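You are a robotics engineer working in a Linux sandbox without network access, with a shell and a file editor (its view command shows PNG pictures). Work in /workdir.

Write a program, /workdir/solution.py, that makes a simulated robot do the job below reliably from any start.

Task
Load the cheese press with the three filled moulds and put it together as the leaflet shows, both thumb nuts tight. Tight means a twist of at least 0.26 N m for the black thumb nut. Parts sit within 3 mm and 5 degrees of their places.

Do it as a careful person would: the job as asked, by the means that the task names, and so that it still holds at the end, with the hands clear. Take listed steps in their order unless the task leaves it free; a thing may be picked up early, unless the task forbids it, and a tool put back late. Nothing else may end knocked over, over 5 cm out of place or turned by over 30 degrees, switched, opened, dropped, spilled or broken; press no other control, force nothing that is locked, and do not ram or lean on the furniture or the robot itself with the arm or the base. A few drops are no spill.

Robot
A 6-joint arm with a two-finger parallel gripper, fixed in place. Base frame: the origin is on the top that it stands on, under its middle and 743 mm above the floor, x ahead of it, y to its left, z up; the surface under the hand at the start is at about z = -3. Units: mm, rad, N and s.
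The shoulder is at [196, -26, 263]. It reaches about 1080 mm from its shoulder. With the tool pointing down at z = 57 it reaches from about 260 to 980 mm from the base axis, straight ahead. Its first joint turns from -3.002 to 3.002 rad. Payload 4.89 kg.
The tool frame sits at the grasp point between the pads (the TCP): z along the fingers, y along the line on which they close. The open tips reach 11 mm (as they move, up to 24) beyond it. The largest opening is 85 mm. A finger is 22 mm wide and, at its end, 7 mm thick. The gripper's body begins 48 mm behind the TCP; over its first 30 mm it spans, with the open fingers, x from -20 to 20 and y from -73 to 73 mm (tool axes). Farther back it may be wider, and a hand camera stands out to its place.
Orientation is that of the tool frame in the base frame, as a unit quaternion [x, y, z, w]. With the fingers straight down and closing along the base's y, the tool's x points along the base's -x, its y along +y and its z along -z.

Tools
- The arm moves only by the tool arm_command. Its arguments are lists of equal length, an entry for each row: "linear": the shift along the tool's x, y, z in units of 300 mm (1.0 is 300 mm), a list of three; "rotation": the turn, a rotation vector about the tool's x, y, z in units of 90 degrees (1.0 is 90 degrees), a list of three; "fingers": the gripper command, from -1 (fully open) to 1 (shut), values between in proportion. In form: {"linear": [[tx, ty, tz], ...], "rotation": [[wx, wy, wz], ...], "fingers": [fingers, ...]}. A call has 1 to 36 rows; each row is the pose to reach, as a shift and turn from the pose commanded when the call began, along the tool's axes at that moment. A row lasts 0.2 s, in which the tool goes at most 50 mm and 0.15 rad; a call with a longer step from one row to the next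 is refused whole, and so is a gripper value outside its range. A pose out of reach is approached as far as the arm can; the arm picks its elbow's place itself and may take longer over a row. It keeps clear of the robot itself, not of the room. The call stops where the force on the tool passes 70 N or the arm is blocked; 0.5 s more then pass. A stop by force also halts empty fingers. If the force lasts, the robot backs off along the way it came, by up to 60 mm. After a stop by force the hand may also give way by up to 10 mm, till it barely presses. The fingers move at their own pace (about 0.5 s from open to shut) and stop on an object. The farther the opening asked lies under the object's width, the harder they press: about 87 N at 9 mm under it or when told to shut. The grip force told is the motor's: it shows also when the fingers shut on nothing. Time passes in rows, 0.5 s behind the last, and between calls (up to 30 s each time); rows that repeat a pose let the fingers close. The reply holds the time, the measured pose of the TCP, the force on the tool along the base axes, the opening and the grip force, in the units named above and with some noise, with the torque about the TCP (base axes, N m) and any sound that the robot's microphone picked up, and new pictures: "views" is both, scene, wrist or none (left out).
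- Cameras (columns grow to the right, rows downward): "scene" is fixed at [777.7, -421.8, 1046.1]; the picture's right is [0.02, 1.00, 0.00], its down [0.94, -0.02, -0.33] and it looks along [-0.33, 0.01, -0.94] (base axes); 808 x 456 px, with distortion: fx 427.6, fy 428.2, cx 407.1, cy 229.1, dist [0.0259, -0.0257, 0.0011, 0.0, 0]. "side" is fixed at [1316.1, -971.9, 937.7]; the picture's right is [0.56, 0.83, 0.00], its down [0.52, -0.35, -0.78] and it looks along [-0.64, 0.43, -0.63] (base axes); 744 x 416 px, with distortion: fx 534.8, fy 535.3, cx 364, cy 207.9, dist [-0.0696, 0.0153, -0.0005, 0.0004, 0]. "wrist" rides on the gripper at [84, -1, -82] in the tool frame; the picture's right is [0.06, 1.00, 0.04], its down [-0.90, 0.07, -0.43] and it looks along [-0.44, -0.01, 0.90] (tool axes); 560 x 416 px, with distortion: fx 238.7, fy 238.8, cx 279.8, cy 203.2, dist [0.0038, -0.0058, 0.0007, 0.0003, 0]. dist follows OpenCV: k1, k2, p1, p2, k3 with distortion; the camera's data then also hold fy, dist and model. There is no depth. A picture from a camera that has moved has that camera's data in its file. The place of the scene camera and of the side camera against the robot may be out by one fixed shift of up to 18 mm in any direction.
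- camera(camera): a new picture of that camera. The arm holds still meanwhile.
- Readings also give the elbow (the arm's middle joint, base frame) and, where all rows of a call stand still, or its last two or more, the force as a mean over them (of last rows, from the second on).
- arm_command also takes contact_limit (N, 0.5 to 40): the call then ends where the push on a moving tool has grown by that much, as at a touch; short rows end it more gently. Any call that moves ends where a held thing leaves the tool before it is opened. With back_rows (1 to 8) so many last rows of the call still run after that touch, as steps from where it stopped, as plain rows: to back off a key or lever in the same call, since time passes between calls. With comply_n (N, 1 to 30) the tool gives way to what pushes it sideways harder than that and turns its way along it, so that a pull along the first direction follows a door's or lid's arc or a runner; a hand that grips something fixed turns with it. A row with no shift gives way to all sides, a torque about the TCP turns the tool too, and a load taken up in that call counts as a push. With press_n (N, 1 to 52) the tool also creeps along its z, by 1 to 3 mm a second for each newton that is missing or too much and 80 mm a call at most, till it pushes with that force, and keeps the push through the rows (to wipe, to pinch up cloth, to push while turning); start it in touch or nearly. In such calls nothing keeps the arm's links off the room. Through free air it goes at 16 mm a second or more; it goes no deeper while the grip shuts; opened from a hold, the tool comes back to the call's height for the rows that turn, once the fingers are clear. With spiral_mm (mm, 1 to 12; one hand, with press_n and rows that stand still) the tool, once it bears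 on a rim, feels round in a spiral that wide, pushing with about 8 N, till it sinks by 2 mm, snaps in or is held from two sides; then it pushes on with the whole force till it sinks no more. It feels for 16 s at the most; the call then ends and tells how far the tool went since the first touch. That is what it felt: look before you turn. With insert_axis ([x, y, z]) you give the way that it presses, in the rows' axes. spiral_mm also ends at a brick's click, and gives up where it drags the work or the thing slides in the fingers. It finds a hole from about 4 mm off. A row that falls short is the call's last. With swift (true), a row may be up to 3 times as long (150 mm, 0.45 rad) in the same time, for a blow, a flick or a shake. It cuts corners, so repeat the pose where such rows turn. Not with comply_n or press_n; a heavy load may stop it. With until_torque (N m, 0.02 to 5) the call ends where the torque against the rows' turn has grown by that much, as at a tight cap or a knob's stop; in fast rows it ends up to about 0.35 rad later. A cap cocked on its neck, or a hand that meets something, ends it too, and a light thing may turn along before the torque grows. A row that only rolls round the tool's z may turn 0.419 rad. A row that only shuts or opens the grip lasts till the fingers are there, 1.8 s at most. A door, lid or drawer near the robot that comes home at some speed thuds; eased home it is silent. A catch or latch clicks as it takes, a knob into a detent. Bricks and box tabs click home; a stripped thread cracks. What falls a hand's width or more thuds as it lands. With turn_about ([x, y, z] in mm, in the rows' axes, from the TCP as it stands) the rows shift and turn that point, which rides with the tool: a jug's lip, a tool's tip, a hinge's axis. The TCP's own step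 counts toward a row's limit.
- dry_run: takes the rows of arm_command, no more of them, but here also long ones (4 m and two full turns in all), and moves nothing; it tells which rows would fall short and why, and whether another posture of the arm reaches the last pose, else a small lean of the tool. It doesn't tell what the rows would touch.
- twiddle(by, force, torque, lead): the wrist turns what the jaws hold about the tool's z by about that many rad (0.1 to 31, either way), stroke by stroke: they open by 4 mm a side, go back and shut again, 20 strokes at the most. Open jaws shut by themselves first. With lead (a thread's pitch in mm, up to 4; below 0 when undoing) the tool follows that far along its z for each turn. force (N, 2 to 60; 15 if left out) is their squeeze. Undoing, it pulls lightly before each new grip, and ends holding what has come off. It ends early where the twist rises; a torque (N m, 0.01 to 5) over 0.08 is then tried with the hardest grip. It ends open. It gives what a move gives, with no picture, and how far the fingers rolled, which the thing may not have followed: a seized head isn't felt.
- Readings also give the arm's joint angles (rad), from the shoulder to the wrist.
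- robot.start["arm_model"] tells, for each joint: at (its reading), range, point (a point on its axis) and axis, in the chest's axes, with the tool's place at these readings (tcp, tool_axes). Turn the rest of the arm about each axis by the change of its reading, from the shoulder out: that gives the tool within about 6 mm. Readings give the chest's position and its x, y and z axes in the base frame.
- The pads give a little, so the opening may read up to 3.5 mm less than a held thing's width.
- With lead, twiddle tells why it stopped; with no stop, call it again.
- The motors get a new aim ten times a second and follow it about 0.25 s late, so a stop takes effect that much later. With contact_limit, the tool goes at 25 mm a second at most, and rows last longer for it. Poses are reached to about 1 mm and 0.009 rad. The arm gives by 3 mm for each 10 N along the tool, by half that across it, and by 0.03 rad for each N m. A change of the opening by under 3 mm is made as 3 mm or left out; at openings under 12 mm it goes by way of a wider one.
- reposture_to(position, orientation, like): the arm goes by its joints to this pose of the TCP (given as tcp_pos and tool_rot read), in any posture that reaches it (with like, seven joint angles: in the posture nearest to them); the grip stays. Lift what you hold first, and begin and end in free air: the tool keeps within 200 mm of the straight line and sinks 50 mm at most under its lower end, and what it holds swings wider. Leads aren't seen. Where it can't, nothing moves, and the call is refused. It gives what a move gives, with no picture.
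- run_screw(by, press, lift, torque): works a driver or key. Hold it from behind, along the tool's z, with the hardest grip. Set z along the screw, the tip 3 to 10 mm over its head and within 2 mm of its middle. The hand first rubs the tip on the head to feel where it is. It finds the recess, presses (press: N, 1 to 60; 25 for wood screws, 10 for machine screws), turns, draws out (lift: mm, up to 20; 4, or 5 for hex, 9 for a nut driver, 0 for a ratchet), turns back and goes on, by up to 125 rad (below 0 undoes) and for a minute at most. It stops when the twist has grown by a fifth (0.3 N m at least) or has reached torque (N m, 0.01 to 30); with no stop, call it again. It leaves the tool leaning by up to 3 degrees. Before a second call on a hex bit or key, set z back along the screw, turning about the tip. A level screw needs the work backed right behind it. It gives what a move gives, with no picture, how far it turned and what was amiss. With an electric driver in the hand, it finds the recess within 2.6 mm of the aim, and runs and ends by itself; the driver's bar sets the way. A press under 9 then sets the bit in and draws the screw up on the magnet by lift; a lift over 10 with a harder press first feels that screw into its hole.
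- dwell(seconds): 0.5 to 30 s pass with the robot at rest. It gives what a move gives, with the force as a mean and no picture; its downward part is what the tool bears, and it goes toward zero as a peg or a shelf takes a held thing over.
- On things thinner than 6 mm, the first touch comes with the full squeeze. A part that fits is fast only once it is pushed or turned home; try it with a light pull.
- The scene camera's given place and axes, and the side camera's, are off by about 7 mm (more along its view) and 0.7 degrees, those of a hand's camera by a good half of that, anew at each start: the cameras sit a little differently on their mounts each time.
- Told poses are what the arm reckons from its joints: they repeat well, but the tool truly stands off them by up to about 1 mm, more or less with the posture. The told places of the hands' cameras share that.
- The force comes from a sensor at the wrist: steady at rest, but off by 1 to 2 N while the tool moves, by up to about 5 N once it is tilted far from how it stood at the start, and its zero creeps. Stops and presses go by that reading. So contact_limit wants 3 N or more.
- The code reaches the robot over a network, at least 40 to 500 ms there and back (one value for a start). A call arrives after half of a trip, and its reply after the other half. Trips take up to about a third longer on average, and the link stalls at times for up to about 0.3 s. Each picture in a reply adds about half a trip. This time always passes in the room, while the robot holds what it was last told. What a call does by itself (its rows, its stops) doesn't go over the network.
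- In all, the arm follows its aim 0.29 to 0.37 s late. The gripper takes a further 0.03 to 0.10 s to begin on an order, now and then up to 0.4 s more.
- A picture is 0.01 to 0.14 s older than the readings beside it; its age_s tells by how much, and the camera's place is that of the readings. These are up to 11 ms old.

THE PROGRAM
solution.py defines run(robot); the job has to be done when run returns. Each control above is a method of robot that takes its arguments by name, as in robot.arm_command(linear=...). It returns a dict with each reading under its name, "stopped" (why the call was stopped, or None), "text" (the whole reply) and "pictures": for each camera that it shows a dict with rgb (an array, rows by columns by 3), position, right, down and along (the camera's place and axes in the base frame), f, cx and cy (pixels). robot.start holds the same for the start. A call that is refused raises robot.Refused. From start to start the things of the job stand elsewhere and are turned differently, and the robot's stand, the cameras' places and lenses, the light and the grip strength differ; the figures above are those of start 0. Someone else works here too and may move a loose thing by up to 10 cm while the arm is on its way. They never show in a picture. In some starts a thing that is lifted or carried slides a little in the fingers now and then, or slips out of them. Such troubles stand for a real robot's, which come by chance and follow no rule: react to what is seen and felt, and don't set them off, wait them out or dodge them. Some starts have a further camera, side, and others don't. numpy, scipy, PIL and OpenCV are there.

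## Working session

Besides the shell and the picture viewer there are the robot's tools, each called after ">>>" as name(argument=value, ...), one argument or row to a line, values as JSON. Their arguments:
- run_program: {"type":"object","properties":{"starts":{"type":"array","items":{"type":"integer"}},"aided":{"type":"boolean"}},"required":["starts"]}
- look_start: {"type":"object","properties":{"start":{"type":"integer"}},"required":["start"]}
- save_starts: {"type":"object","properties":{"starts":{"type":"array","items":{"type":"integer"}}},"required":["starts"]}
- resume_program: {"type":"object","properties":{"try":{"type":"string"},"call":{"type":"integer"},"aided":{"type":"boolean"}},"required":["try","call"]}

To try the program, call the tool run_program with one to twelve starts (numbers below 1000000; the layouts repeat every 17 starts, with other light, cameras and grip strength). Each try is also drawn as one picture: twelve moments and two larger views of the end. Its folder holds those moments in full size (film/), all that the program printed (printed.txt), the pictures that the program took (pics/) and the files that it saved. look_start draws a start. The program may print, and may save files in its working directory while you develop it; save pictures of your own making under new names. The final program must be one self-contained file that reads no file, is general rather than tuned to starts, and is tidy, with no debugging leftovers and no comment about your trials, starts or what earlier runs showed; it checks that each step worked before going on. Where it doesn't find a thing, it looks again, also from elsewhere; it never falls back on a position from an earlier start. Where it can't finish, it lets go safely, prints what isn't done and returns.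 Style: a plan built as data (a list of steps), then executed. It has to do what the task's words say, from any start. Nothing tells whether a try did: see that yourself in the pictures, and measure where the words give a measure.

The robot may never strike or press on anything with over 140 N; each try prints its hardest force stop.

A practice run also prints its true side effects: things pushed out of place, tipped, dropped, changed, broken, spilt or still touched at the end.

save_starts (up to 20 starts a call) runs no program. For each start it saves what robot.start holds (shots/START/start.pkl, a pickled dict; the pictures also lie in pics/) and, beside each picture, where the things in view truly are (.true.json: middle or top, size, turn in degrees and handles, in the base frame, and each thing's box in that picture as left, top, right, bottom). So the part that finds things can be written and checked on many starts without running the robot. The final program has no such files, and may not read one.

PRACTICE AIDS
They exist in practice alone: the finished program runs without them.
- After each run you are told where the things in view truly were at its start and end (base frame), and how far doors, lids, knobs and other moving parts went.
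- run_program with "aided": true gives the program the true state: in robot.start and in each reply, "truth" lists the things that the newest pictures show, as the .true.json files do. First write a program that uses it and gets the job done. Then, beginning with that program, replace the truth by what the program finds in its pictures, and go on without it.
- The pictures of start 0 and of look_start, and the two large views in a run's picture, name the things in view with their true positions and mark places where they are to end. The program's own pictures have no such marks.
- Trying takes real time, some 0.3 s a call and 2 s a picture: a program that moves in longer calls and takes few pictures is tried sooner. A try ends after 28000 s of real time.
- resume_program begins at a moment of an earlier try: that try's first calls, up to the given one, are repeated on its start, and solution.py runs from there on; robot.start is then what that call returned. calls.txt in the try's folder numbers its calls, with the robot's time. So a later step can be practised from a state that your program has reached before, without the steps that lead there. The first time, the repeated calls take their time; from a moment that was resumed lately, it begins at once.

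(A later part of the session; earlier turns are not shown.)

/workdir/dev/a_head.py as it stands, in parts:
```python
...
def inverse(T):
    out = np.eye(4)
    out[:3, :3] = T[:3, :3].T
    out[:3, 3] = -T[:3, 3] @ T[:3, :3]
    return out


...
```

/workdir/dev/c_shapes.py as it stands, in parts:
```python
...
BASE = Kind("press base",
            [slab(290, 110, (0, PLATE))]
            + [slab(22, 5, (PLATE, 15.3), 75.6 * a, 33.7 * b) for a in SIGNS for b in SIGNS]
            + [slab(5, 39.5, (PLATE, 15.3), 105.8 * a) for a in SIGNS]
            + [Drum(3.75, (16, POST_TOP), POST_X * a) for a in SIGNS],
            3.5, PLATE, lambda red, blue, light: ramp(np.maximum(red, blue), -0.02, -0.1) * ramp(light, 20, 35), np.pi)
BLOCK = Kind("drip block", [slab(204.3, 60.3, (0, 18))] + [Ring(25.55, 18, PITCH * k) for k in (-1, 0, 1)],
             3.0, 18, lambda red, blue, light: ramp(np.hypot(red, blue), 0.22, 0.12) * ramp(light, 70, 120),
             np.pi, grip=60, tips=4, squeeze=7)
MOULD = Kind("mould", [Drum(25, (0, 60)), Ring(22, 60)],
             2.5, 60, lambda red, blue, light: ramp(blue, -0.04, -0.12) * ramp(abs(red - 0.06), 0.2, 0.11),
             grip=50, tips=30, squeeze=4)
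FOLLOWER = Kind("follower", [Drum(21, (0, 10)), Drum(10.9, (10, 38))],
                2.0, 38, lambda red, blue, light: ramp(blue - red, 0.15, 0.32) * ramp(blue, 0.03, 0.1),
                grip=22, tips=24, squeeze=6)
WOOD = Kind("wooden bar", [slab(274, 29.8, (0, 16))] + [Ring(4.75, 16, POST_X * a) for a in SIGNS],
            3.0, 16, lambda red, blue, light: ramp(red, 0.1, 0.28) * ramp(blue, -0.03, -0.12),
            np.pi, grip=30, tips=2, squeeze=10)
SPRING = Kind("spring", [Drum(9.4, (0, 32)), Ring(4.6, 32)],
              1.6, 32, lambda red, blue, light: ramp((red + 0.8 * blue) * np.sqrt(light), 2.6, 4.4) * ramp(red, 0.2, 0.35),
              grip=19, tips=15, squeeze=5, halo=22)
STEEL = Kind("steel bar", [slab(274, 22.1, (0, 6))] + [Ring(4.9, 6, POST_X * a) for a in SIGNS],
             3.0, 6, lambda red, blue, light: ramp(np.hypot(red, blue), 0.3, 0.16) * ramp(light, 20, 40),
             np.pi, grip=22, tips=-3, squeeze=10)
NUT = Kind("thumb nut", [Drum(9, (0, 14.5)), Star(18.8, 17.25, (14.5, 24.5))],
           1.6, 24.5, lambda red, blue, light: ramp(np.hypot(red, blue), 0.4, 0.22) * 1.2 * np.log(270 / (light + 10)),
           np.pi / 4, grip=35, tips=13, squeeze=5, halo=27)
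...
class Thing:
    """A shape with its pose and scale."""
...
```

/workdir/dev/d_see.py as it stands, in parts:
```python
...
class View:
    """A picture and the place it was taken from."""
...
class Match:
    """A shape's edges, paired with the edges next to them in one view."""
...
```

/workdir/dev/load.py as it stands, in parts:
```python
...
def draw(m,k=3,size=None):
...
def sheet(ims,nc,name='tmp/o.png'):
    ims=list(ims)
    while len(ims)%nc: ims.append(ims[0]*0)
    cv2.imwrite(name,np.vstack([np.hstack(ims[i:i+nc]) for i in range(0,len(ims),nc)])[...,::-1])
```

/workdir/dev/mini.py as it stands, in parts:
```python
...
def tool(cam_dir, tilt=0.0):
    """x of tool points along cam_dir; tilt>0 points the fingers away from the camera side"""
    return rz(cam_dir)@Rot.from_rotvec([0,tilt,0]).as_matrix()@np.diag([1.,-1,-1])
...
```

```bash
cd /workdir; cat dev/debug.py dev/load.py tmp/show.py tmp/heldtruth.py; ls runs/015_start0; nproc; free -g
```

```text
# ---- development wrapper
import pickle as _pk, time as _tm, sys as _sys, traceback as _tb
np.set_printoptions(suppress=True, linewidth=200, precision=2)
_LOG=[]; _N=[0]; _F=open('dbg.txt','w'); _T=[0]
def _p(*a): print(f'[{_N[0]} {_T[0]:.0f}s]',*a,file=_F,flush=True)
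def _d(t): return f"{t.kind.name} {t.at.round(1)} yaw {np.degrees(yaw_of(t.T)):.1f} tilt {np.degrees(tilt_of(t.T)):.1f} sc {t.score:.2f}" if t else None
def _rel(a,b):
    m=a.point((0,0,a.kind.height/2))-b.point((0,0,b.kind.height/2)); return f"d {m.round(2)} r {np.degrees(turn_of(a.T@inverse(b.T))).round(2)} sc {a.score:.2f}"
class _Spy:
    def __init__(s,r): s.r=r; s.start=r.start; s.Refused=r.Refused
    def __getattr__(s,n):
        def call(**k):
            _N[0]+=1; r=getattr(s.r,n)(**k); _T[0]=r.get('time',_T[0])
            if n!='camera':
                known=('stopped','mean force','time','tcp_pos','tool_rot','wrist_force','moment','opening','gripper_force','joint','elbow','chest')
                extra=[l for l in r['text'].split('\n') if not l.startswith(known)]
                _p('   .',n if n!='arm_command' else len(k['linear']),{a:b for a,b in k.items() if a not in('linear','rotation','fingers','insert_axis')} or '',r['tcp_pos'],'roll',r['joint angles'][6],'F',r['wrist_force'],'M',r['moment'],'o',r['opening'],r['gripper_force'],('STOP '+str(r['stopped']).split('; the commanded')[0]) if r['stopped'] else '',extra or '')
            if 'truth' in r: s.truth=r['truth']
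            s.last=r
            return r
        return call
def _wrap(cls,name,after):
    f=getattr(cls,name,None)
    if f is None: return
    def g(self,*a,**k):
        pre=dict(vars(self))
        try: r=f(self,*a,**k)
        except Trouble as e: _p('TROUBLE in',name,e); raise
        after(self,pre,r,*a); return r
    setattr(cls,name,g)
def _pack(t): return t and (t.kind.name,t.T,t.scale,t.score)
def _look(s,pre,v,*a):
    _LOG.append(dict(n=_N[0],tag=_sys._getframe(2).f_code.co_name,pictures=s.robot.last['pictures'],tool=v.tool,T=v.T,opening=v.opening,cast=v.cast,truth=s.robot.last.get('truth'),base=_pack(s.base),leaflet=_pack(s.leaflet),held=_pack(s.held),loose=[_pack(t) for t in s.loose],fitted=[_pack(t) for t in s.fitted.values()]))
_wrap(Cell,'look',_look); _wrap(Cell,'overview',_look)
_wrap(Cell,'calibrate',lambda s,p,r,*a:_p('calib',round(r,2),_d(s.base),round(s.base.scale*290,1),s.mount_error[:3,3],np.degrees(turn_of(s.mount_error))))
_wrap(Cell,'find_parts',lambda s,p,r,*a:_p('leaflet',_d(s.leaflet),'\n   '+'\n   '.join(map(_d,s.loose))))
_wrap(Cell,'scan',lambda s,p,r,*a:_p('scan +',[_d(t) for t in s.loose if t not in p['loose']],'-',[_d(t) for t in p['loose'] if all(norm(t.at-u.at)>20 for u in s.loose)]))
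_wrap(Job,'approach',lambda s,p,r,*a:_p('approach',_d(r)))
_wrap(Job,'plan_grip',lambda s,p,r,*a:_p('  grip',a[0].kind.name,round(r[0],1),'lean',round(180-np.degrees(tilt_of(r[1]))),'open',round(r[2])))
_wrap(Job,'take',lambda s,p,r,*a:_p('held',_d(s.held),'seen',_rel(s.held_seen,s.held)))
_wrap(Job,'lower',lambda s,p,r,*a:_p('lowered',r,a[0].kind.name,s.base.local((s.arm.T@s.held.T)[:3,3])-(a[0].x,0,a[0].seat),'F',s.arm.force))
_wrap(Job,'feel_in',lambda s,p,r,*a:_p('  spiral ->',round(s.felt(),1)))
_wrap(Job,'feel_plate',lambda s,p,r,*a:_p('plate',s.plate,'seen',s.base.point(PLATE*UP)[2]))
_wrap(Job,'shows_well',lambda s,p,r,*a:_p('  shows',_sys._getframe(2).f_code.co_name,a[0].kind.name,round(r,2)))
_wrap(Job,'check_hold',lambda s,p,r,*a:_p('  hold',r,'' if r else 'SLIDE '+_rel(s.held,p['held'])))
_wrap(Job,'check_base',lambda s,p,r,*a:_p('  base',r,_rel(s.base,p['base']),[round(x,2) for x in _SB[-2:]]))
_SB=[]
_wrap(Job,'see_base',lambda s,p,r,*a:_SB.append(float(r.score)))
_wrap(Job,'start_thread',lambda s,p,r,*a:_p('thread',r,s.arm.force))
for _n in ('screw','level','tighten'): _wrap(Job,_n,lambda s,p,r,*a,_n=_n:_p(_n,r,{k:round(float(v)/2/np.pi,2) for k,v in s.turned.items()}))
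for _n in ('seat','reach_for','put_back','refind_base','grip_nut','find_press','travel','line_up'): _wrap(Job,_n,lambda *a:0)
_ex=Job.execute
def _execute(s,step):
    _p('=== STEP',describe(step),step.x,'real',round(_tm.time()-_T0)); _pk.dump(_LOG,open('log.pkl','wb')) if 0 else 0
    return _ex(s,step)
Job.execute=_execute
_T0=_tm.time()
_run=run
def run(robot):
    t0=_tm.time()
    try: _run(_Spy(robot))
    except Exception: _p(_tb.format_exc()); print(_tb.format_exc()[-400:])
    finally:
        _p('real',round(_tm.time()-t0),'cpu',round(_tm.process_time())); _pk.dump(_LOG,open('log.pkl','wb'))
import pickle,glob,json,sys,time,os
for f in sorted(glob.glob('/workdir/dev/[a-z]_*.py')): exec(compile(open(f).read(),f,'exec'))
def reading_pose(r): return pose(r['tcp_pos'],Rotation.from_quat(r['tool_rot']).as_rotvec())
def wrist_views(L):
    V=[]
    for r in L:
        if 'wrist' in r['pictures']:
            v=View(r['pictures']['wrist'],r['opening']); v.tool=reading_pose(r); v.tag=r['tag']; v.truth=r.get('truth'); V.append(v)
    return V
def draw(m,k=3,size=None):
    im=cv2.resize(np.clip(m.view.rgb,0,255).astype(np.uint8),None,fx=k,fy=k,interpolation=cv2.INTER_CUBIC)
    for p,n,o,w in zip(m.pixels,m.normals,m.offset,m.weight):
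        a=tuple(np.int32(np.round((p+.5)*k-.5))); b=tuple(np.int32(np.round((p+n*o+.5)*k-.5)))
        cv2.line(im,a,b,(255,255,0),1); cv2.circle(im,a,1,(255,0,255) if w>.4 else (0,255,255),-1)
    if size and len(m.pixels):
        c=(m.pixels.min(0)+m.pixels.max(0))/2*k; h=(np.ptp(m.pixels,axis=0).max()/2+10)*k
        f=size/(2*h); im=cv2.warpAffine(im,np.array([[f,0,-f*(c[0]-h)],[0,f,-f*(c[1]-h)]]),(size,size),flags=cv2.INTER_AREA)
    elif size: im=cv2.resize(im,(size,size))
    return im
def sheet(ims,nc,name='tmp/o.png'):
    ims=list(ims)
    while len(ims)%nc: ims.append(ims[0]*0)
    cv2.imwrite(name,np.vstack([np.hstack(ims[i:i+nc]) for i in range(0,len(ims),nc)])[...,::-1])
import pickle,sys,numpy as np,cv2
L=pickle.load(open(sys.argv[1]+'/log.pkl','rb'))
idx=eval(sys.argv[2]); sc=float(sys.argv[3]) if len(sys.argv)>3 else 1.4; nc=int(sys.argv[4]) if len(sys.argv)>4 else 2
ims=[]
for i in idx:
    p=list(L[i]['pictures'].values())[0]
    im=cv2.resize(p['rgb'],(int(560*sc),int(416*sc)),interpolation=cv2.INTER_CUBIC).copy()
    cv2.putText(im,f"{i} {L[i]['tag']}",(5,20),0,0.6,(255,255,0),2); ims.append(im)
while len(ims)%nc: ims.append(ims[0]*0)
cv2.imwrite('tmp/o.png',np.vstack([np.hstack(ims[i:i+nc]) for i in range(0,len(ims),nc)])[...,::-1])
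exec(open('dev/load.py').read())
np.set_printoptions(suppress=True,precision=1,linewidth=200)
K={k.name:k for k in (BASE,BLOCK,MOULD,FOLLOWER,WOOD,SPRING,STEEL,NUT)}
L=pickle.load(open(sys.argv[1]+'/log.pkl','rb'))
for i,r in enumerate(L):
    if r['held'] and r['tool'] is not None:
        n,T,s,_=r['held']; t=Thing(K[n],r['tool']@T,s); c=t.point((0,0,(26 if n=='thumb nut' else K[n].height)/2))
        tr=[u for u in r['truth'] if n.split()[0] in u['name'] or n.split()[-1] in u['name'] and 'bar' not in n]
        if not tr: continue
        u=min(tr,key=lambda u:norm(np.array(u['centre'])-c))
        print(i,r['n'],n,'true in tool',apply(inverse(r['tool']),u['centre']),'est',apply(inverse(r['tool']),c),'tilt',u['tilt'])
calls.txt
dbg.txt
film
film.png
log.pkl
pics
printed.txt
solution.py
2
               total        used        free      shared  buff/cache   available
Mem:               3           0           3           0           0           3
Swap:              0           0           0
```

```bash
cd /workdir; ls -la --time-style=full-iso runs/015_start*/{dbg.txt,film.png,solution.py}; for s in 0 1 4 15; do echo == $s; grep -E "STEP|TROUBLE|real|SLIDE" runs/015_start$s/dbg.txt | cut -c1-150 | tail -32; done
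```

```text
-rw-r--r-- 1 agent agent   51010 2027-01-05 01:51:09.534030039 +0000 runs/015_start0/dbg.txt
-rw-r--r-- 1 agent agent 1429104 1970-01-01 00:00:00.000000000 +0000 runs/015_start0/film.png
-rw-r--r-- 1 agent agent   74739 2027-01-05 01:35:08.042301131 +0000 runs/015_start0/solution.py
-rw-r--r-- 1 agent agent   38708 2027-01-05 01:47:06.390260713 +0000 runs/015_start1/dbg.txt
-rw-r--r-- 1 agent agent 1487837 1970-01-01 00:00:00.000000000 +0000 runs/015_start1/film.png
-rw-r--r-- 1 agent agent   74739 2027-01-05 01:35:06.372522846 +0000 runs/015_start1/solution.py
-rw-r--r-- 1 agent agent   56329 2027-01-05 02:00:43.886054264 +0000 runs/015_start15/dbg.txt
-rw-r--r-- 1 agent agent 1430915 1970-01-01 00:00:00.000000000 +0000 runs/015_start15/film.png
-rw-r--r-- 1 agent agent   74739 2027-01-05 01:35:03.726778874 +0000 runs/015_start15/solution.py
-rw-r--r-- 1 agent agent   63705 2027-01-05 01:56:19.538043115 +0000 runs/015_start4/dbg.txt
-rw-r--r-- 1 agent agent 1096667 1970-01-01 00:00:00.000000000 +0000 runs/015_start4/film.png
-rw-r--r-- 1 agent agent   74739 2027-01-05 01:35:05.511199500 +0000 runs/015_start4/solution.py
== 0
[0 0s] === STEP find press 0.0 real 0
[23 48s] === STEP find parts 0.0 real 45
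[26 55s] === STEP fit drip block 0.0 real 75
[45 103s] === STEP fit mould 0.0 real 126
[57 117s]   hold False SLIDE d [ 0.11 -0.22 -1.13] r [-0.02 -1.07 -0.  ] sc 0.75
[65 147s] === STEP fit mould -68.0 real 184
[80 166s]   hold False SLIDE d [ 0.04 -0.28  1.31] r [ 0.03  0.62 -0.  ] sc 0.74
[87 177s] === STEP fit mould 68.0 real 216
[107 211s] === STEP fit follower 0.0 real 254
[127 238s] === STEP fit follower -68.0 real 281
[147 270s] === STEP fit follower 68.0 real 317
[167 303s] === STEP fit wooden bar 0.0 real 353
[188 338s] === STEP fit spring -122.0 real 399
[211 374s] === STEP fit spring 122.0 real 445
[232 408s] === STEP fit steel bar 0.0 real 485
[245 425s]   hold False SLIDE d [3.13 0.15 9.87] r [ 0.  -3.9 -0.1] sc 0.73
[266 470s] TROUBLE in seat the steel bar does not go into its place
[282 496s]   hold False SLIDE d [-0.43  0.15 10.13] r [ 0.   -3.15 -0.19] sc 0.71
[300 538s] TROUBLE in seat the steel bar does not go into its place
[316 564s]   hold False SLIDE d [-0.45  0.17 10.21] r [ 0.   -2.88 -0.17] sc 0.73
[334 607s] TROUBLE in seat the steel bar does not go into its place
[350 633s]   hold False SLIDE d [-0.54  0.11 10.82] r [ 0.   -3.33 -0.14] sc 0.74
[368 675s] TROUBLE in seat the steel bar does not go into its place
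[384 702s]   hold False SLIDE d [-0.46  0.17 10.47] r [ 0.   -3.08 -0.09] sc 0.74
[402 744s] TROUBLE in seat the steel bar does not go into its place
[406 757s] real 961 cpu 59
== 1
[0 0s] === STEP find press 0.0 real 0
[23 48s] === STEP find parts 0.0 real 47
[26 54s] === STEP fit drip block 0.0 real 71
[45 93s] === STEP fit mould 0.0 real 114
[64 120s] === STEP fit mould -68.0 real 144
[84 150s] === STEP fit mould 68.0 real 183
[103 178s] === STEP fit follower 0.0 real 211
[124 222s] === STEP fit follower -68.0 real 265
[146 272s] === STEP fit follower 68.0 real 330
[166 299s] === STEP fit wooden bar 0.0 real 363
[179 316s]   hold False SLIDE d [ 0.   -0.01 -0.11] r [ 0.   0.1 -0.2] sc 0.74
[188 334s] === STEP fit spring -122.0 real 409
[211 369s] === STEP fit spring 122.0 real 453
[232 403s] === STEP fit steel bar 0.0 real 493
[245 419s]   hold False SLIDE d [-0.02  0.59  7.21] r [-0.    1.13  0.07] sc 0.73
[247 424s]   hold False SLIDE d [ 3.9   0.33 -1.93] r [-0.01 -0.58 -0.16] sc 0.73
[256 438s] === STEP fit thumb nut -122.0 real 547
[262 446s] TROUBLE in reach_for the thumb nut has moved
[264 448s] TROUBLE in take the thumb nut has moved
[296 513s] TROUBLE in seat the thumb nut does not go into its place
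[297 518s] TROUBLE in travel the arm was stopped on its way (stopped in row 18: the force on the tool passed its limit at 112 N (the readings are from
[297 518s] TROUBLE in put_back the arm was stopped on its way (stopped in row 18: the force on the tool passed its limit at 112 N (the readings are fr
[297 518s] real 719 cpu 48
== 4
[151 365s] === STEP fit follower 68.0 real 458
[171 399s] === STEP fit wooden bar 0.0 real 494
[183 420s]   hold False SLIDE d [-1.14 -0.36  1.45] r [-0.    0.37 -0.12] sc 0.65
[184 423s] TROUBLE in travel the arm was stopped on its way (stopped in row 8: the held thing left the tool; the commanded pose is now the measured on
[184 423s] TROUBLE in line_up the arm was stopped on its way (stopped in row 8: the held thing left the tool; the commanded pose is now the measured o
[184 423s] TROUBLE in seat the arm was stopped on its way (stopped in row 8: the held thing left the tool; the commanded pose is now the measured one)
[201 461s]   hold False SLIDE d [ 0.26 -0.31 -0.37] r [ 0.   -1.03  0.07] sc 0.68
[211 484s] === STEP fit spring -122.0 real 595
[223 503s]   hold False SLIDE d [-3.73 -0.01 -0.89] r [ 0.    0.86 -0.  ] sc 0.83
[225 508s]   hold False SLIDE d [ 0.86 -0.11  1.9 ] r [0.   6.11 0.  ] sc 0.83
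[234 526s] === STEP fit spring 122.0 real 645
[246 546s]   hold False SLIDE d [ 0.19 -0.32  0.25] r [-0.01 -0.31 -0.  ] sc 0.85
[256 574s] === STEP fit steel bar 0.0 real 714
[268 594s]   hold False SLIDE d [0.54 0.03 6.89] r [-0.   -0.93  0.08] sc 0.69
[277 613s] === STEP fit thumb nut -122.0 real 779
[289 631s]   hold False SLIDE d [-0.82 -0.41  0.9 ] r [-0.01 -0.93  0.01] sc 0.59
[290 635s] TROUBLE in travel the arm was stopped on its way (stopped in row 10: the held thing left the tool; the commanded pose is now the measured o
[290 635s] TROUBLE in line_up the arm was stopped on its way (stopped in row 10: the held thing left the tool; the commanded pose is now the measured 
[290 635s] TROUBLE in seat the arm was stopped on its way (stopped in row 10: the held thing left the tool; the commanded pose is now the measured one
[310 675s] === STEP run down thumb nut -122.0 real 878
[335 740s] === STEP fit thumb nut 122.0 real 981
[356 778s] TROUBLE in reach_for the thumb nut has moved
[358 782s] TROUBLE in take the thumb nut has moved
[397 850s] TROUBLE in approach no thumb nut was found
[397 850s] TROUBLE in take no thumb nut was found
[437 922s] TROUBLE in approach no thumb nut was found
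[437 922s] TROUBLE in take no thumb nut was found
[477 994s] TROUBLE in approach no thumb nut was found
[477 994s] TROUBLE in take no thumb nut was found
[519 1068s] TROUBLE in approach no thumb nut was found
[519 1068s] TROUBLE in take no thumb nut was found
[519 1068s] real 1273 cpu 135
== 15
[0 0s] === STEP find press 0.0 real 0
[23 51s] === STEP find parts 0.0 real 48
[26 59s] === STEP fit drip block 0.0 real 72
[46 102s] === STEP fit mould 0.0 real 121
[65 132s] === STEP fit mould -68.0 real 154
[84 164s] === STEP fit mould 68.0 real 191
[96 181s]   hold False SLIDE d [-0.34 -0.3   1.66] r [0.01 0.36 0.  ] sc 0.85
[103 198s] === STEP fit follower 0.0 real 227
[124 248s] === STEP fit follower -68.0 real 292
[146 301s] === STEP fit follower 68.0 real 367
[168 354s] === STEP fit wooden bar 0.0 real 443
[181 374s]   hold False SLIDE d [ 3.99 -0.37 -0.57] r [-0.    0.18 -0.04] sc 0.80
[191 415s] === STEP fit spring -122.0 real 545
[214 471s] === STEP fit spring 122.0 real 633
[238 512s] === STEP fit steel bar 0.0 real 687
[251 531s]   hold False SLIDE d [0.01 0.49 6.33] r [-0.   0.6 -0. ] sc 0.73
[267 565s] === STEP fit thumb nut -122.0 real 771
[287 605s] === STEP run down thumb nut -122.0 real 851
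[312 666s] === STEP fit thumb nut 122.0 real 959
[332 709s] === STEP run down thumb nut 122.0 real 1018
[342 733s] === STEP level thumb nut 122.0 real 1060
[347 742s] === STEP tighten thumb nut -122.0 real 1080
[421 854s] TROUBLE in tighten a thumb nut does not get tight
[449 898s] TROUBLE in grip_nut the fingers did not close on a thumb nut
[449 898s] TROUBLE in tighten the fingers did not close on a thumb nut
[453 904s] TROUBLE in grip_nut the fingers did not close on a thumb nut
[453 904s] TROUBLE in tighten the fingers did not close on a thumb nut
[457 909s] TROUBLE in grip_nut the fingers did not close on a thumb nut
[457 909s] TROUBLE in tighten the fingers did not close on a thumb nut
[461 914s] TROUBLE in grip_nut the fingers did not close on a thumb nut
[461 914s] TROUBLE in tighten the fingers did not close on a thumb nut
[461 914s] real 1539 cpu 46
```

View /workdir/runs/015_start0/film.png

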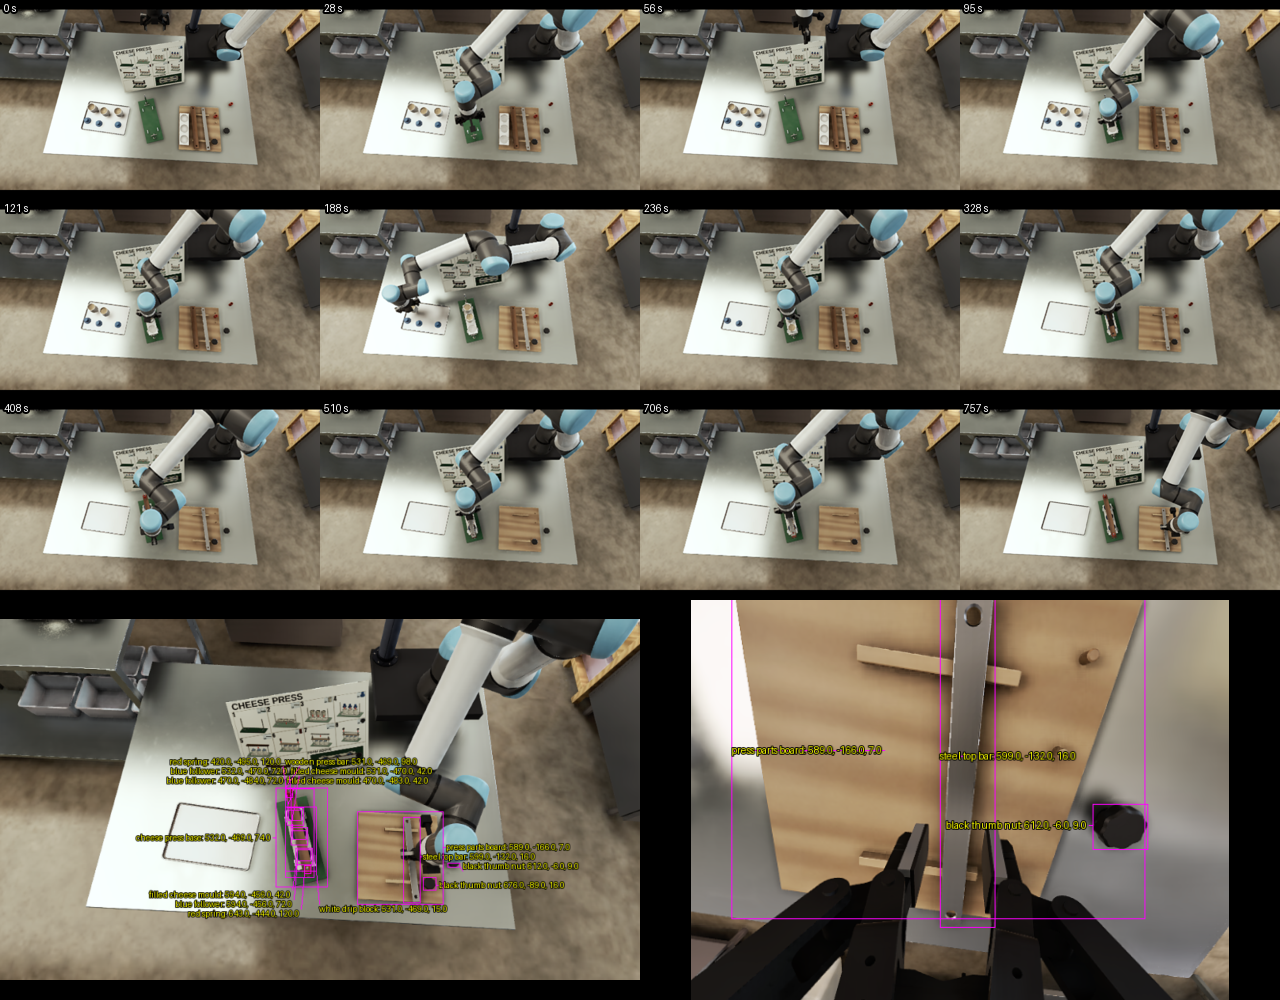

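```bash
cd /workdir; for s in 0 1 4 15; do echo == $s; python3 tmp/heldtruth.py runs/015_start$s | cut -c1-140 | awk -v s=$s '{ if (s==4 || $0 ~ /steel|wooden/) print }' | head -50; done
```

```text
== 0
74 179 wooden bar true in tool [ 1.6  0.3 18.2] est [ 0.5  0.  17.3] tilt 0
75 181 wooden bar true in tool [ 1.4  0.1 18.2] est [ 0.5  0.  17.3] tilt 0
99 245 steel bar true in tool [ 1.2 -0.4 20.3] est [-0.5 -0.  18. ] tilt 0
100 247 steel bar true in tool [ 0.5 -0.2 20.8] est [ 2.6  0.2 27.9] tilt 2
101 254 steel bar true in tool [ 0.1  0.4 20.8] est [ 2.6  0.2 27.9] tilt 1
102 261 steel bar true in tool [ 0.5 -0.3 20.5] est [ 2.6  0.2 27.9] tilt 0
108 282 steel bar true in tool [ 1.7  0.4 20.4] est [ 0.2  0.  17.9] tilt 1
109 284 steel bar true in tool [ 1.4 -0.1 20.4] est [-0.2  0.2 28. ] tilt 1
110 290 steel bar true in tool [ 1.   0.2 19.8] est [-0.2  0.2 28. ] tilt 1
111 296 steel bar true in tool [ 1.   0.2 19.8] est [-0.2  0.2 28. ] tilt 1
117 316 steel bar true in tool [ 1.6 -0.2 20.5] est [ 0.2 -0.  18.2] tilt 0
118 318 steel bar true in tool [ 1.8 -0.3 20.3] est [-0.3  0.2 28.4] tilt 1
119 324 steel bar true in tool [ 1.4 -0.3 20.7] est [-0.3  0.2 28.4] tilt 1
120 330 steel bar true in tool [ 1.1  0.6 20.7] est [-0.3  0.2 28.4] tilt 1
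126 350 steel bar true in tool [ 1.4 -0.4 20.6] est [ 0.3  0.  18.1] tilt 0
127 352 steel bar true in tool [ 1.8 -0.3 21. ] est [-0.3  0.1 28.9] tilt 1
128 358 steel bar true in tool [ 1.5 -0.3 20.8] est [-0.3  0.1 28.9] tilt 1
129 364 steel bar true in tool [ 1.3  0.4 20.3] est [-0.3  0.1 28.9] tilt 1
135 384 steel bar true in tool [ 2.3  0.4 20.7] est [ 0.5  0.  18.1] tilt 0
136 386 steel bar true in tool [ 1.3 -0.  21. ] est [ 0.   0.2 28.6] tilt 1
137 392 steel bar true in tool [ 1.5 -0.4 20.6] est [ 0.   0.2 28.6] tilt 1
138 398 steel bar true in tool [ 1.2  0.3 20.9] est [ 0.   0.2 28.6] tilt 1
== 1
73 179 wooden bar true in tool [ 0.7 -0.3 17.8] est [ 0.3  0.  17.1] tilt 0
74 181 wooden bar true in tool [ 0.7 -0.2 18.2] est [ 0.3 -0.  17. ] tilt 0
98 245 steel bar true in tool [ 1.4  0.3 17.9] est [ 0.5  0.  17.9] tilt 0
99 247 steel bar true in tool [ 1.  -0.5 17.7] est [ 0.5  0.6 25.2] tilt 1
100 249 steel bar true in tool [ 1.4  0.2 17.9] est [ 4.4  0.9 23.2] tilt 1
== 4
17 38 drip block true in tool [21.1 -0.2 14.8] est [20.6 -0.  14.2] tilt 1
18 40 drip block true in tool [21.8 -0.6 15.1] est [20.6 -0.  14.2] tilt 0
25 57 mould true in tool [ 0.8 -0.  24. ] est [ 0.1  0.  21. ] tilt 0
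26 59 mould true in tool [ 0.7 -0.4 24.1] est [-0.5 -0.3 23. ] tilt 1
33 76 mould true in tool [ 0.5 -0.2 23.9] est [-0.1  0.  20.4] tilt 0
34 78 mould true in tool [ 0.3  0.3 23.4] est [-0.9 -0.2 20.9] tilt 1
41 97 mould true in tool [ 1.6  0.  22.9] est [ 0.2  0.  20.7] tilt 0
42 99 mould true in tool [ 0.4  0.4 27.2] est [ 0.7 -0.4 19.7] tilt 1
43 101 mould true in tool [-0.5 -0.2 26.7] est [ 0.3 -0.5 24. ] tilt 1
50 120 follower true in tool [-1.2 -0.3 30.5] est [ 0.1 -0.  28.8] tilt 0
51 122 follower true in tool [-0.6 -0.  30.2] est [ 0.1 -0.  28.8] tilt 0
58 142 follower true in tool [-0.5  0.3 30.8] est [-0.5 -0.  28.8] tilt 0
59 144 follower true in tool [-0.3 -0.5 29.7] est [-0.5 -0.  28.8] tilt 0
66 163 follower true in tool [ 2.1 -0.4 30.1] est [ 0.4  0.  28.7] tilt 0
67 165 follower true in tool [ 0.5  0.  29.4] est [ 0.4  0.  28.7] tilt 0
74 183 wooden bar true in tool [-0.3  0.8 19.2] est [ 0.3 -0.  17.2] tilt 0
82 199 wooden bar true in tool [ 0.4 -0.6 19.3] est [ 0.1  0.  17.1] tilt 0
83 201 wooden bar true in tool [ 0.6 -0.3 19. ] est [ 0.1  0.  17.1] tilt 0
84 203 wooden bar true in tool [ 0.5 -0.2 18.8] est [ 0.4 -0.3 16.7] tilt 1
91 223 spring true in tool [ 1.1 -0.6 23.6] est [ 0.1  0.  22.3] tilt 1
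92 225 spring true in tool [ 0.9 -0.9 23.2] est [-3.7 -0.  21.4] tilt 1
93 227 spring true in tool [ 1.2 -0.2 23.3] est [-2.8 -0.1 23.3] tilt 7
100 246 spring true in tool [-1.4 -0.5 23.7] est [-2.1  0.  22. ] tilt 1
101 248 spring true in tool [-2.8 -0.4 24.1] est [-1.9 -0.3 22.2] tilt 0
108 268 steel bar true in tool [-0.2 -0.8 18.8] est [ 0.1  0.  17.2] tilt 0
109 270 steel bar true in tool [-0.1 -0.3 19.3] est [ 0.6  0.  24.1] tilt 1
116 289 thumb nut true in tool [ 0.4  0.  23.3] est [-0.7  0.  22.4] tilt 1
122 302 thumb nut true in tool [ 1.1  0.3 22.6] est [-0.4  0.  22.4] tilt 0
123 304 thumb nut true in tool [ 0.9 -0.3 22.9] est [-0.4  0.  22.4] tilt 0
== 15
73 181 wooden bar true in tool [-0.5  0.4 18.2] est [-0.3 -0.  17.6] tilt 0
74 183 wooden bar true in tool [-0.4  0.3 18.4] est [ 3.7 -0.4 17.1] tilt 0
99 251 steel bar true in tool [ 1.   0.1 18.9] est [ 0.5  0.  18. ] tilt 0
100 253 steel bar true in tool [ 0.9 -0.4 19.7] est [ 0.5  0.5 24.3] tilt 1
101 255 steel bar true in tool [ 1.2  0.2 18.9] est [ 0.5  0.5 24.3] tilt 1
102 261 steel bar true in tool [ 0.7 -0.3 19.8] est [ 0.5  0.5 24.3] tilt 0
```

```bash
cd /workdir; cat > tmp/heldview.py <<'E'
exec(open('dev/load.py').read())
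K={k.name:k for k in (BASE,BLOCK,MOULD,FOLLOWER,WOOD,SPRING,STEEL,NUT)}
L=pickle.load(open(sys.argv[1]+'/log.pkl','rb'))
ims=[]
for i in eval(sys.argv[2]):
    r=L[i]; v=View(r['pictures']['wrist'],r['opening']); v.tool=r['tool']; v.T=r['T']
    h=r['held'] or L[i+1]['held']
    if len(sys.argv)>3: h=L[int(sys.argv[3])]['held']
    t=Thing(K[h[0]],h[1],h[2])
    m=Match(t.kind,v,inverse(v.T)@v.tool@t.matrix,3,())
    ims.append(cv2.resize(draw(m,3),None,fx=.45,fy=.45,interpolation=cv2.INTER_AREA))
sheet(ims,2)
E
python3 tmp/heldview.py runs/015_start0 "[98,99,100,101]" 99
```

```text
(no output)
```

View /workdir/tmp/o.png

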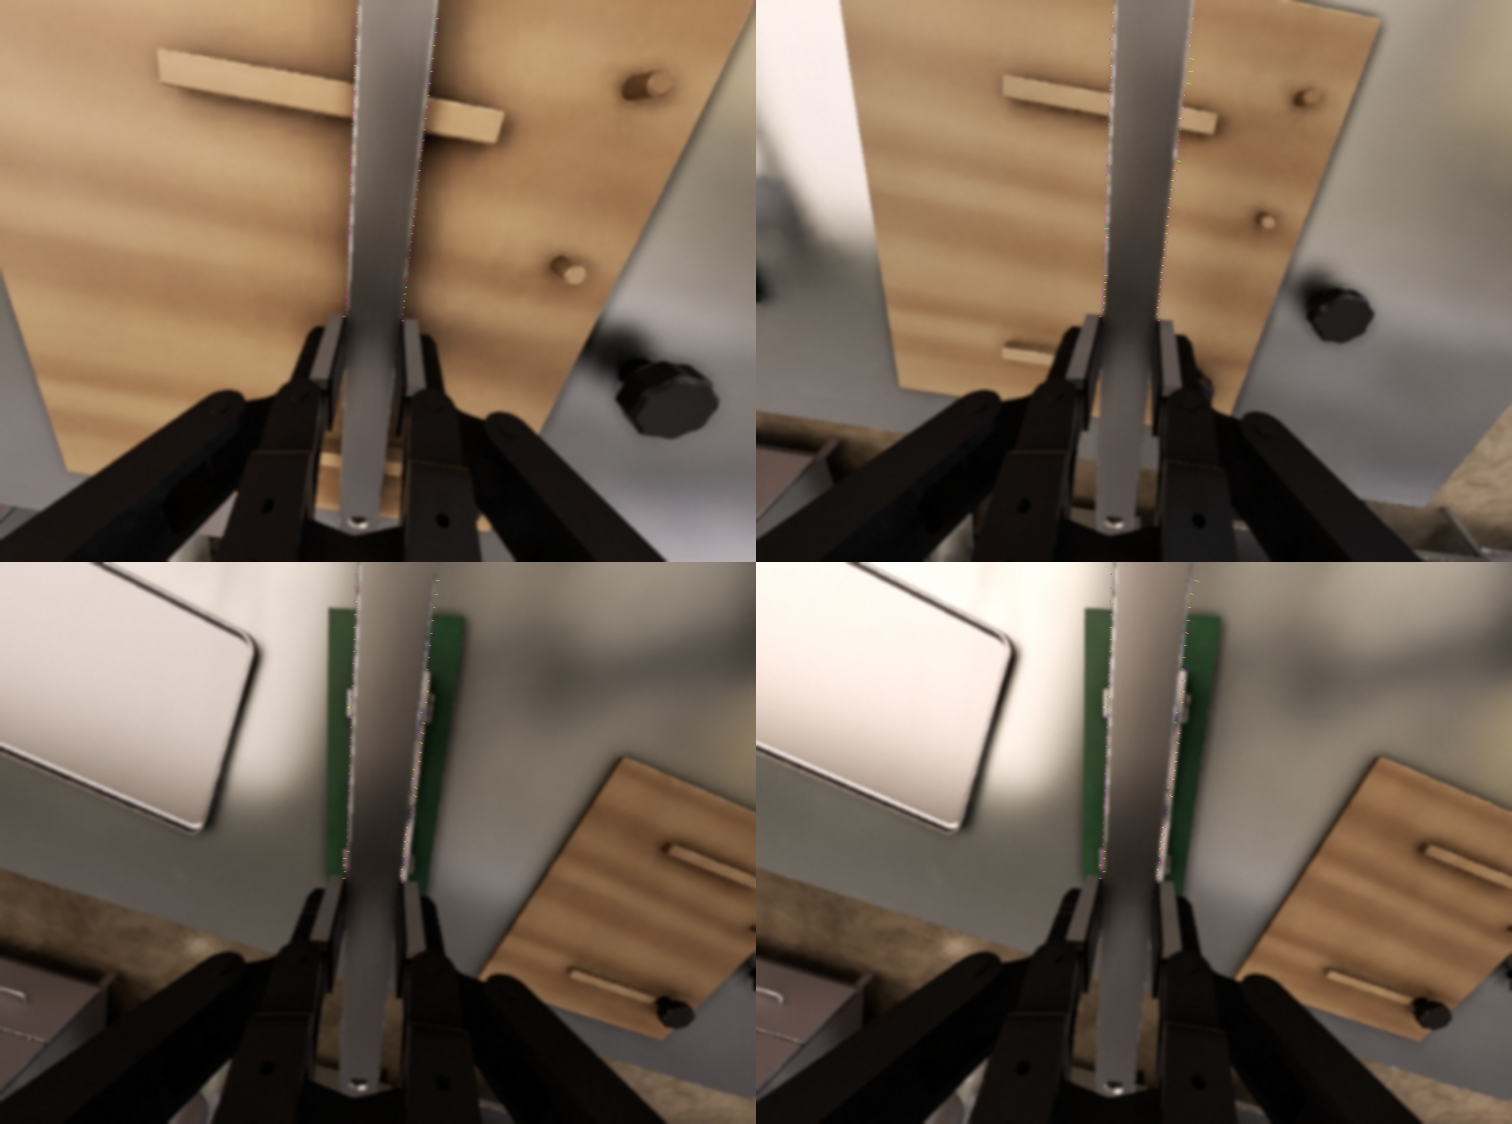

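```bash
cd /workdir; f=runs/015_start4/dbg.txt; grep -E "^\[(9[5-9]|10[0-6]) " $f | cut -c1-230; echo; grep -E "^\[(18[0-9]|19[0-2]) " $f | cut -c1-260; echo;  grep -E "^\[(28[6-9]|29[0-5]) " $f | cut -c1-260
```

```text
[96 218s]    . 6  [545.3, -710.7, 122.2] roll -1.913 F [0.6, 0.0, -2.1] M [-0.01, 0.07, -0.01] o 49.9 37.1  
[96 218s] held mould [ 0.2  0.  50.6] yaw -135.0 tilt 180.0 sc 0.73 seen d [ 0.15 -0.01  0.12] r [ 0.   -0.03 -0.  ] sc 0.53
[97 218s]   hold False SLIDE d [ 0.46 -0.44 -1.05] r [-0.01 -0.98 -0.  ] sc 0.73
[98 226s]    . 28  [633.0, -269.1, 100.4] roll 1.506 F [0.4, -0.1, -1.2] M [0.0, 0.04, -0.01] o 49.9 37.8  
[99 226s]   hold False SLIDE d [-0.4  -0.09  4.35] r [ 0.01  0.19 -0.  ] sc 0.73
[99 226s]   base True d [ 0.12 -0.13 -0.  ] r [0.   0.   0.11] sc 0.00 [0.56, 0.56]
[100 228s]    . 2  [632.7, -269.3, 104.9] roll 1.508 F [0.7, 0.0, -1.5] M [-0.01, 0.1, -0.02] o 49.9 37.4  
[101 228s]   hold True 
[101 228s]   base True d [0.1  0.09 0.  ] r [0.   0.   0.03] sc 0.00 [0.57, 0.57]
[102 230s]    . 4  [633.4, -269.3, 86.6] roll 1.508 F [0.4, 0.2, -1.0] M [-0.02, 0.04, -0.01] o 49.9 37.3  
[103 234s]    . 22 {'contact_limit': 7} [633.3, -269.1, 75.2] roll 1.504 F [0.4, 0.1, 0.3] M [-0.02, 0.04, 0.01] o 49.9 37.6 STOP stopped in row 17: the force on the tool changed by as much as was asked 
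[104 252s]    . 2 {'press_n': 8, 'spiral_mm': 2.5} [633.6, -269.3, 75.0] roll 1.489 F [-3.8, 0.5, 7.3] M [0.11, 0.36, -0.08] o 49.9 37.6  ['the tool went since the first touch: [0.2, -0.2, -0.1]']
[104 252s]   spiral -> 19.7
[104 252s] lowered True mould [ 0.16 -1.04  1.72] F [ 0.13 -0.75  6.19]
[105 254s]    . 2  [633.6, -269.3, 75.0] roll 1.487 F [0.3, 0.0, -0.1] M [0.01, 0.04, -0.02] o 60.5 0.0  
[106 256s]    . 3  [633.3, -269.0, 116.8] roll 1.503 F [0.5, -0.3, -0.6] M [0.05, 0.06, -0.01] o 60.5 0.0  

[180 417s]    . 2  [538.6, -60.2, 45.3] roll 2.552 F [-0.5, 0.6, 2.9] M [0.06, 0.17, -0.03] o 30.1 59.7  
[182 420s]    . 6  [538.7, -60.8, 110.3] roll 2.55 F [0.7, -0.2, -1.3] M [0.04, 0.09, -0.02] o 30.1 59.7  
[182 420s] held wooden bar [ 0.2 -0.  25.2] yaw -0.0 tilt 179.7 sc 0.65 seen d [ 0.12 -0.03 -0.17] r [-0.    0.09 -0.02] sc 0.43
[183 420s]   hold False SLIDE d [-1.14 -0.36  1.45] r [-0.    0.37 -0.12] sc 0.65
[184 423s]    . 13  [556.4, -190.5, 197.1] roll 2.236 F [0.7, -0.3, -0.5] M [0.05, 0.1, -0.01] o 20.5 0.1 STOP stopped in row 8: the held thing left the tool ['heard: thud']
[184 423s] TROUBLE in travel the arm was stopped on its way (stopped in row 8: the held thing left the tool; the commanded pose is now the measured one)
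[184 423s] TROUBLE in line_up the arm was stopped on its way (stopped in row 8: the held thing left the tool; the commanded pose is now the measured one)
[184 423s] TROUBLE in seat the arm was stopped on its way (stopped in row 8: the held thing left the tool; the commanded pose is now the measured one)
[185 427s]    . 14  [259.2, -346.3, 330.5] roll -0.34 F [0.8, 0.4, 0.0] M [-0.06, 0.11, 0.0] o 85.2 0.0  
[187 427s] leaflet leaflet [ 356.7 -354.8   -1.3] yaw 90.2 tilt 61.5 sc 0.64 
[187 427s]   grip wooden bar 0.4 lean 0 open 48
[188 440s]    . 11  [549.9, -132.6, 194.6] roll -0.782 F [0.4, -0.2, -0.2] M [0.03, 0.06, -0.01] o 85.2 0.1  
[189 440s] scan + ['wooden bar [ 549.3 -132.9   11.5] yaw 14.1 tilt 0.1 sc 0.58', 'spring [ 380.8 -115.8    5.1] yaw 0.0 tilt 0.0 sc 0.86'] - []
[189 440s]   grip wooden bar 0.0 lean 0 open 48
[190 446s]    . 4  [549.3, -133.1, 101.4] roll -0.784 F [0.8, -0.2, 0.5] M [0.03, 0.1, -0.01] o 85.2 0.0  
[191 446s]   shows approach wooden bar 0.66
[191 446s] approach wooden bar [ 549.3 -132.9   10.1] yaw 14.1 tilt 0.0 sc 0.68
[191 446s]   grip wooden bar 0.0 lean 0 open 48
[192 448s]    . 5  [549.4, -133.3, 64.9] roll -0.784 F [0.8, -0.1, -0.1] M [0.03, 0.1, 0.0] o 48.4 0.0  

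[286 629s]    . 2  [532.1, 115.3, 36.8] roll -1.072 F [0.5, -0.2, 0.2] M [0.03, 0.06, 0.01] o 36.0 50.2  
[288 631s]    . 6  [532.2, 115.4, 101.6] roll -1.073 F [0.3, 0.0, -1.1] M [0.01, 0.03, -0.01] o 36.0 49.7  
[288 631s] held thumb nut [-0.7  0.  35.4] yaw -150.1 tilt 180.0 sc 0.59 seen d [ 0.24 -0.    0.13] r [-0.   -0.02  0.  ] sc 0.37
[289 631s]   hold False SLIDE d [-0.82 -0.41  0.9 ] r [-0.01 -0.93  0.01] sc 0.59
[290 635s]    . 21  [500.9, -67.0, 195.7] roll -1.496 F [0.1, 0.0, -0.4] M [0.0, 0.01, 0.0] o 29.4 0.1 STOP stopped in row 10: the held thing left the tool ['heard: thud']
[290 635s] TROUBLE in travel the arm was stopped on its way (stopped in row 10: the held thing left the tool; the commanded pose is now the measured one)
[290 635s] TROUBLE in line_up the arm was stopped on its way (stopped in row 10: the held thing left the tool; the commanded pose is now the measured one)
[290 635s] TROUBLE in seat the arm was stopped on its way (stopped in row 10: the held thing left the tool; the commanded pose is now the measured one)
[290 635s]   grip thumb nut 0.0 lean 0 open 53
[291 637s]    . 7  [619.4, 155.7, 192.1] roll -1.449 F [-0.2, -0.4, -0.2] M [0.06, -0.05, 0.0] o 85.2 0.1  
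[292 637s] scan + ['thumb nut [614.5 106.5   7.6] yaw 24.3 tilt 0.0 sc 0.73'] - []
[292 637s]   grip thumb nut 0.1 lean 0 open 53
[293 640s]    . 4  [614.6, 106.6, 108.2] roll -1.522 F [0.6, -0.1, 0.0] M [0.01, 0.07, 0.0] o 85.2 0.0  
[294 640s]   shows approach thumb nut 0.78
[294 640s] approach thumb nut [614.7 106.1   8.3] yaw 24.8 tilt 0.0 sc 0.76
[294 640s]   grip thumb nut 0.0 lean 0 open 53
[295 643s]    . 5  [615.1, 105.6, 71.0] roll -1.524 F [0.4, -0.1, 0.0] M [0.01, 0.04, 0.01] o 53.3 0.2  
```

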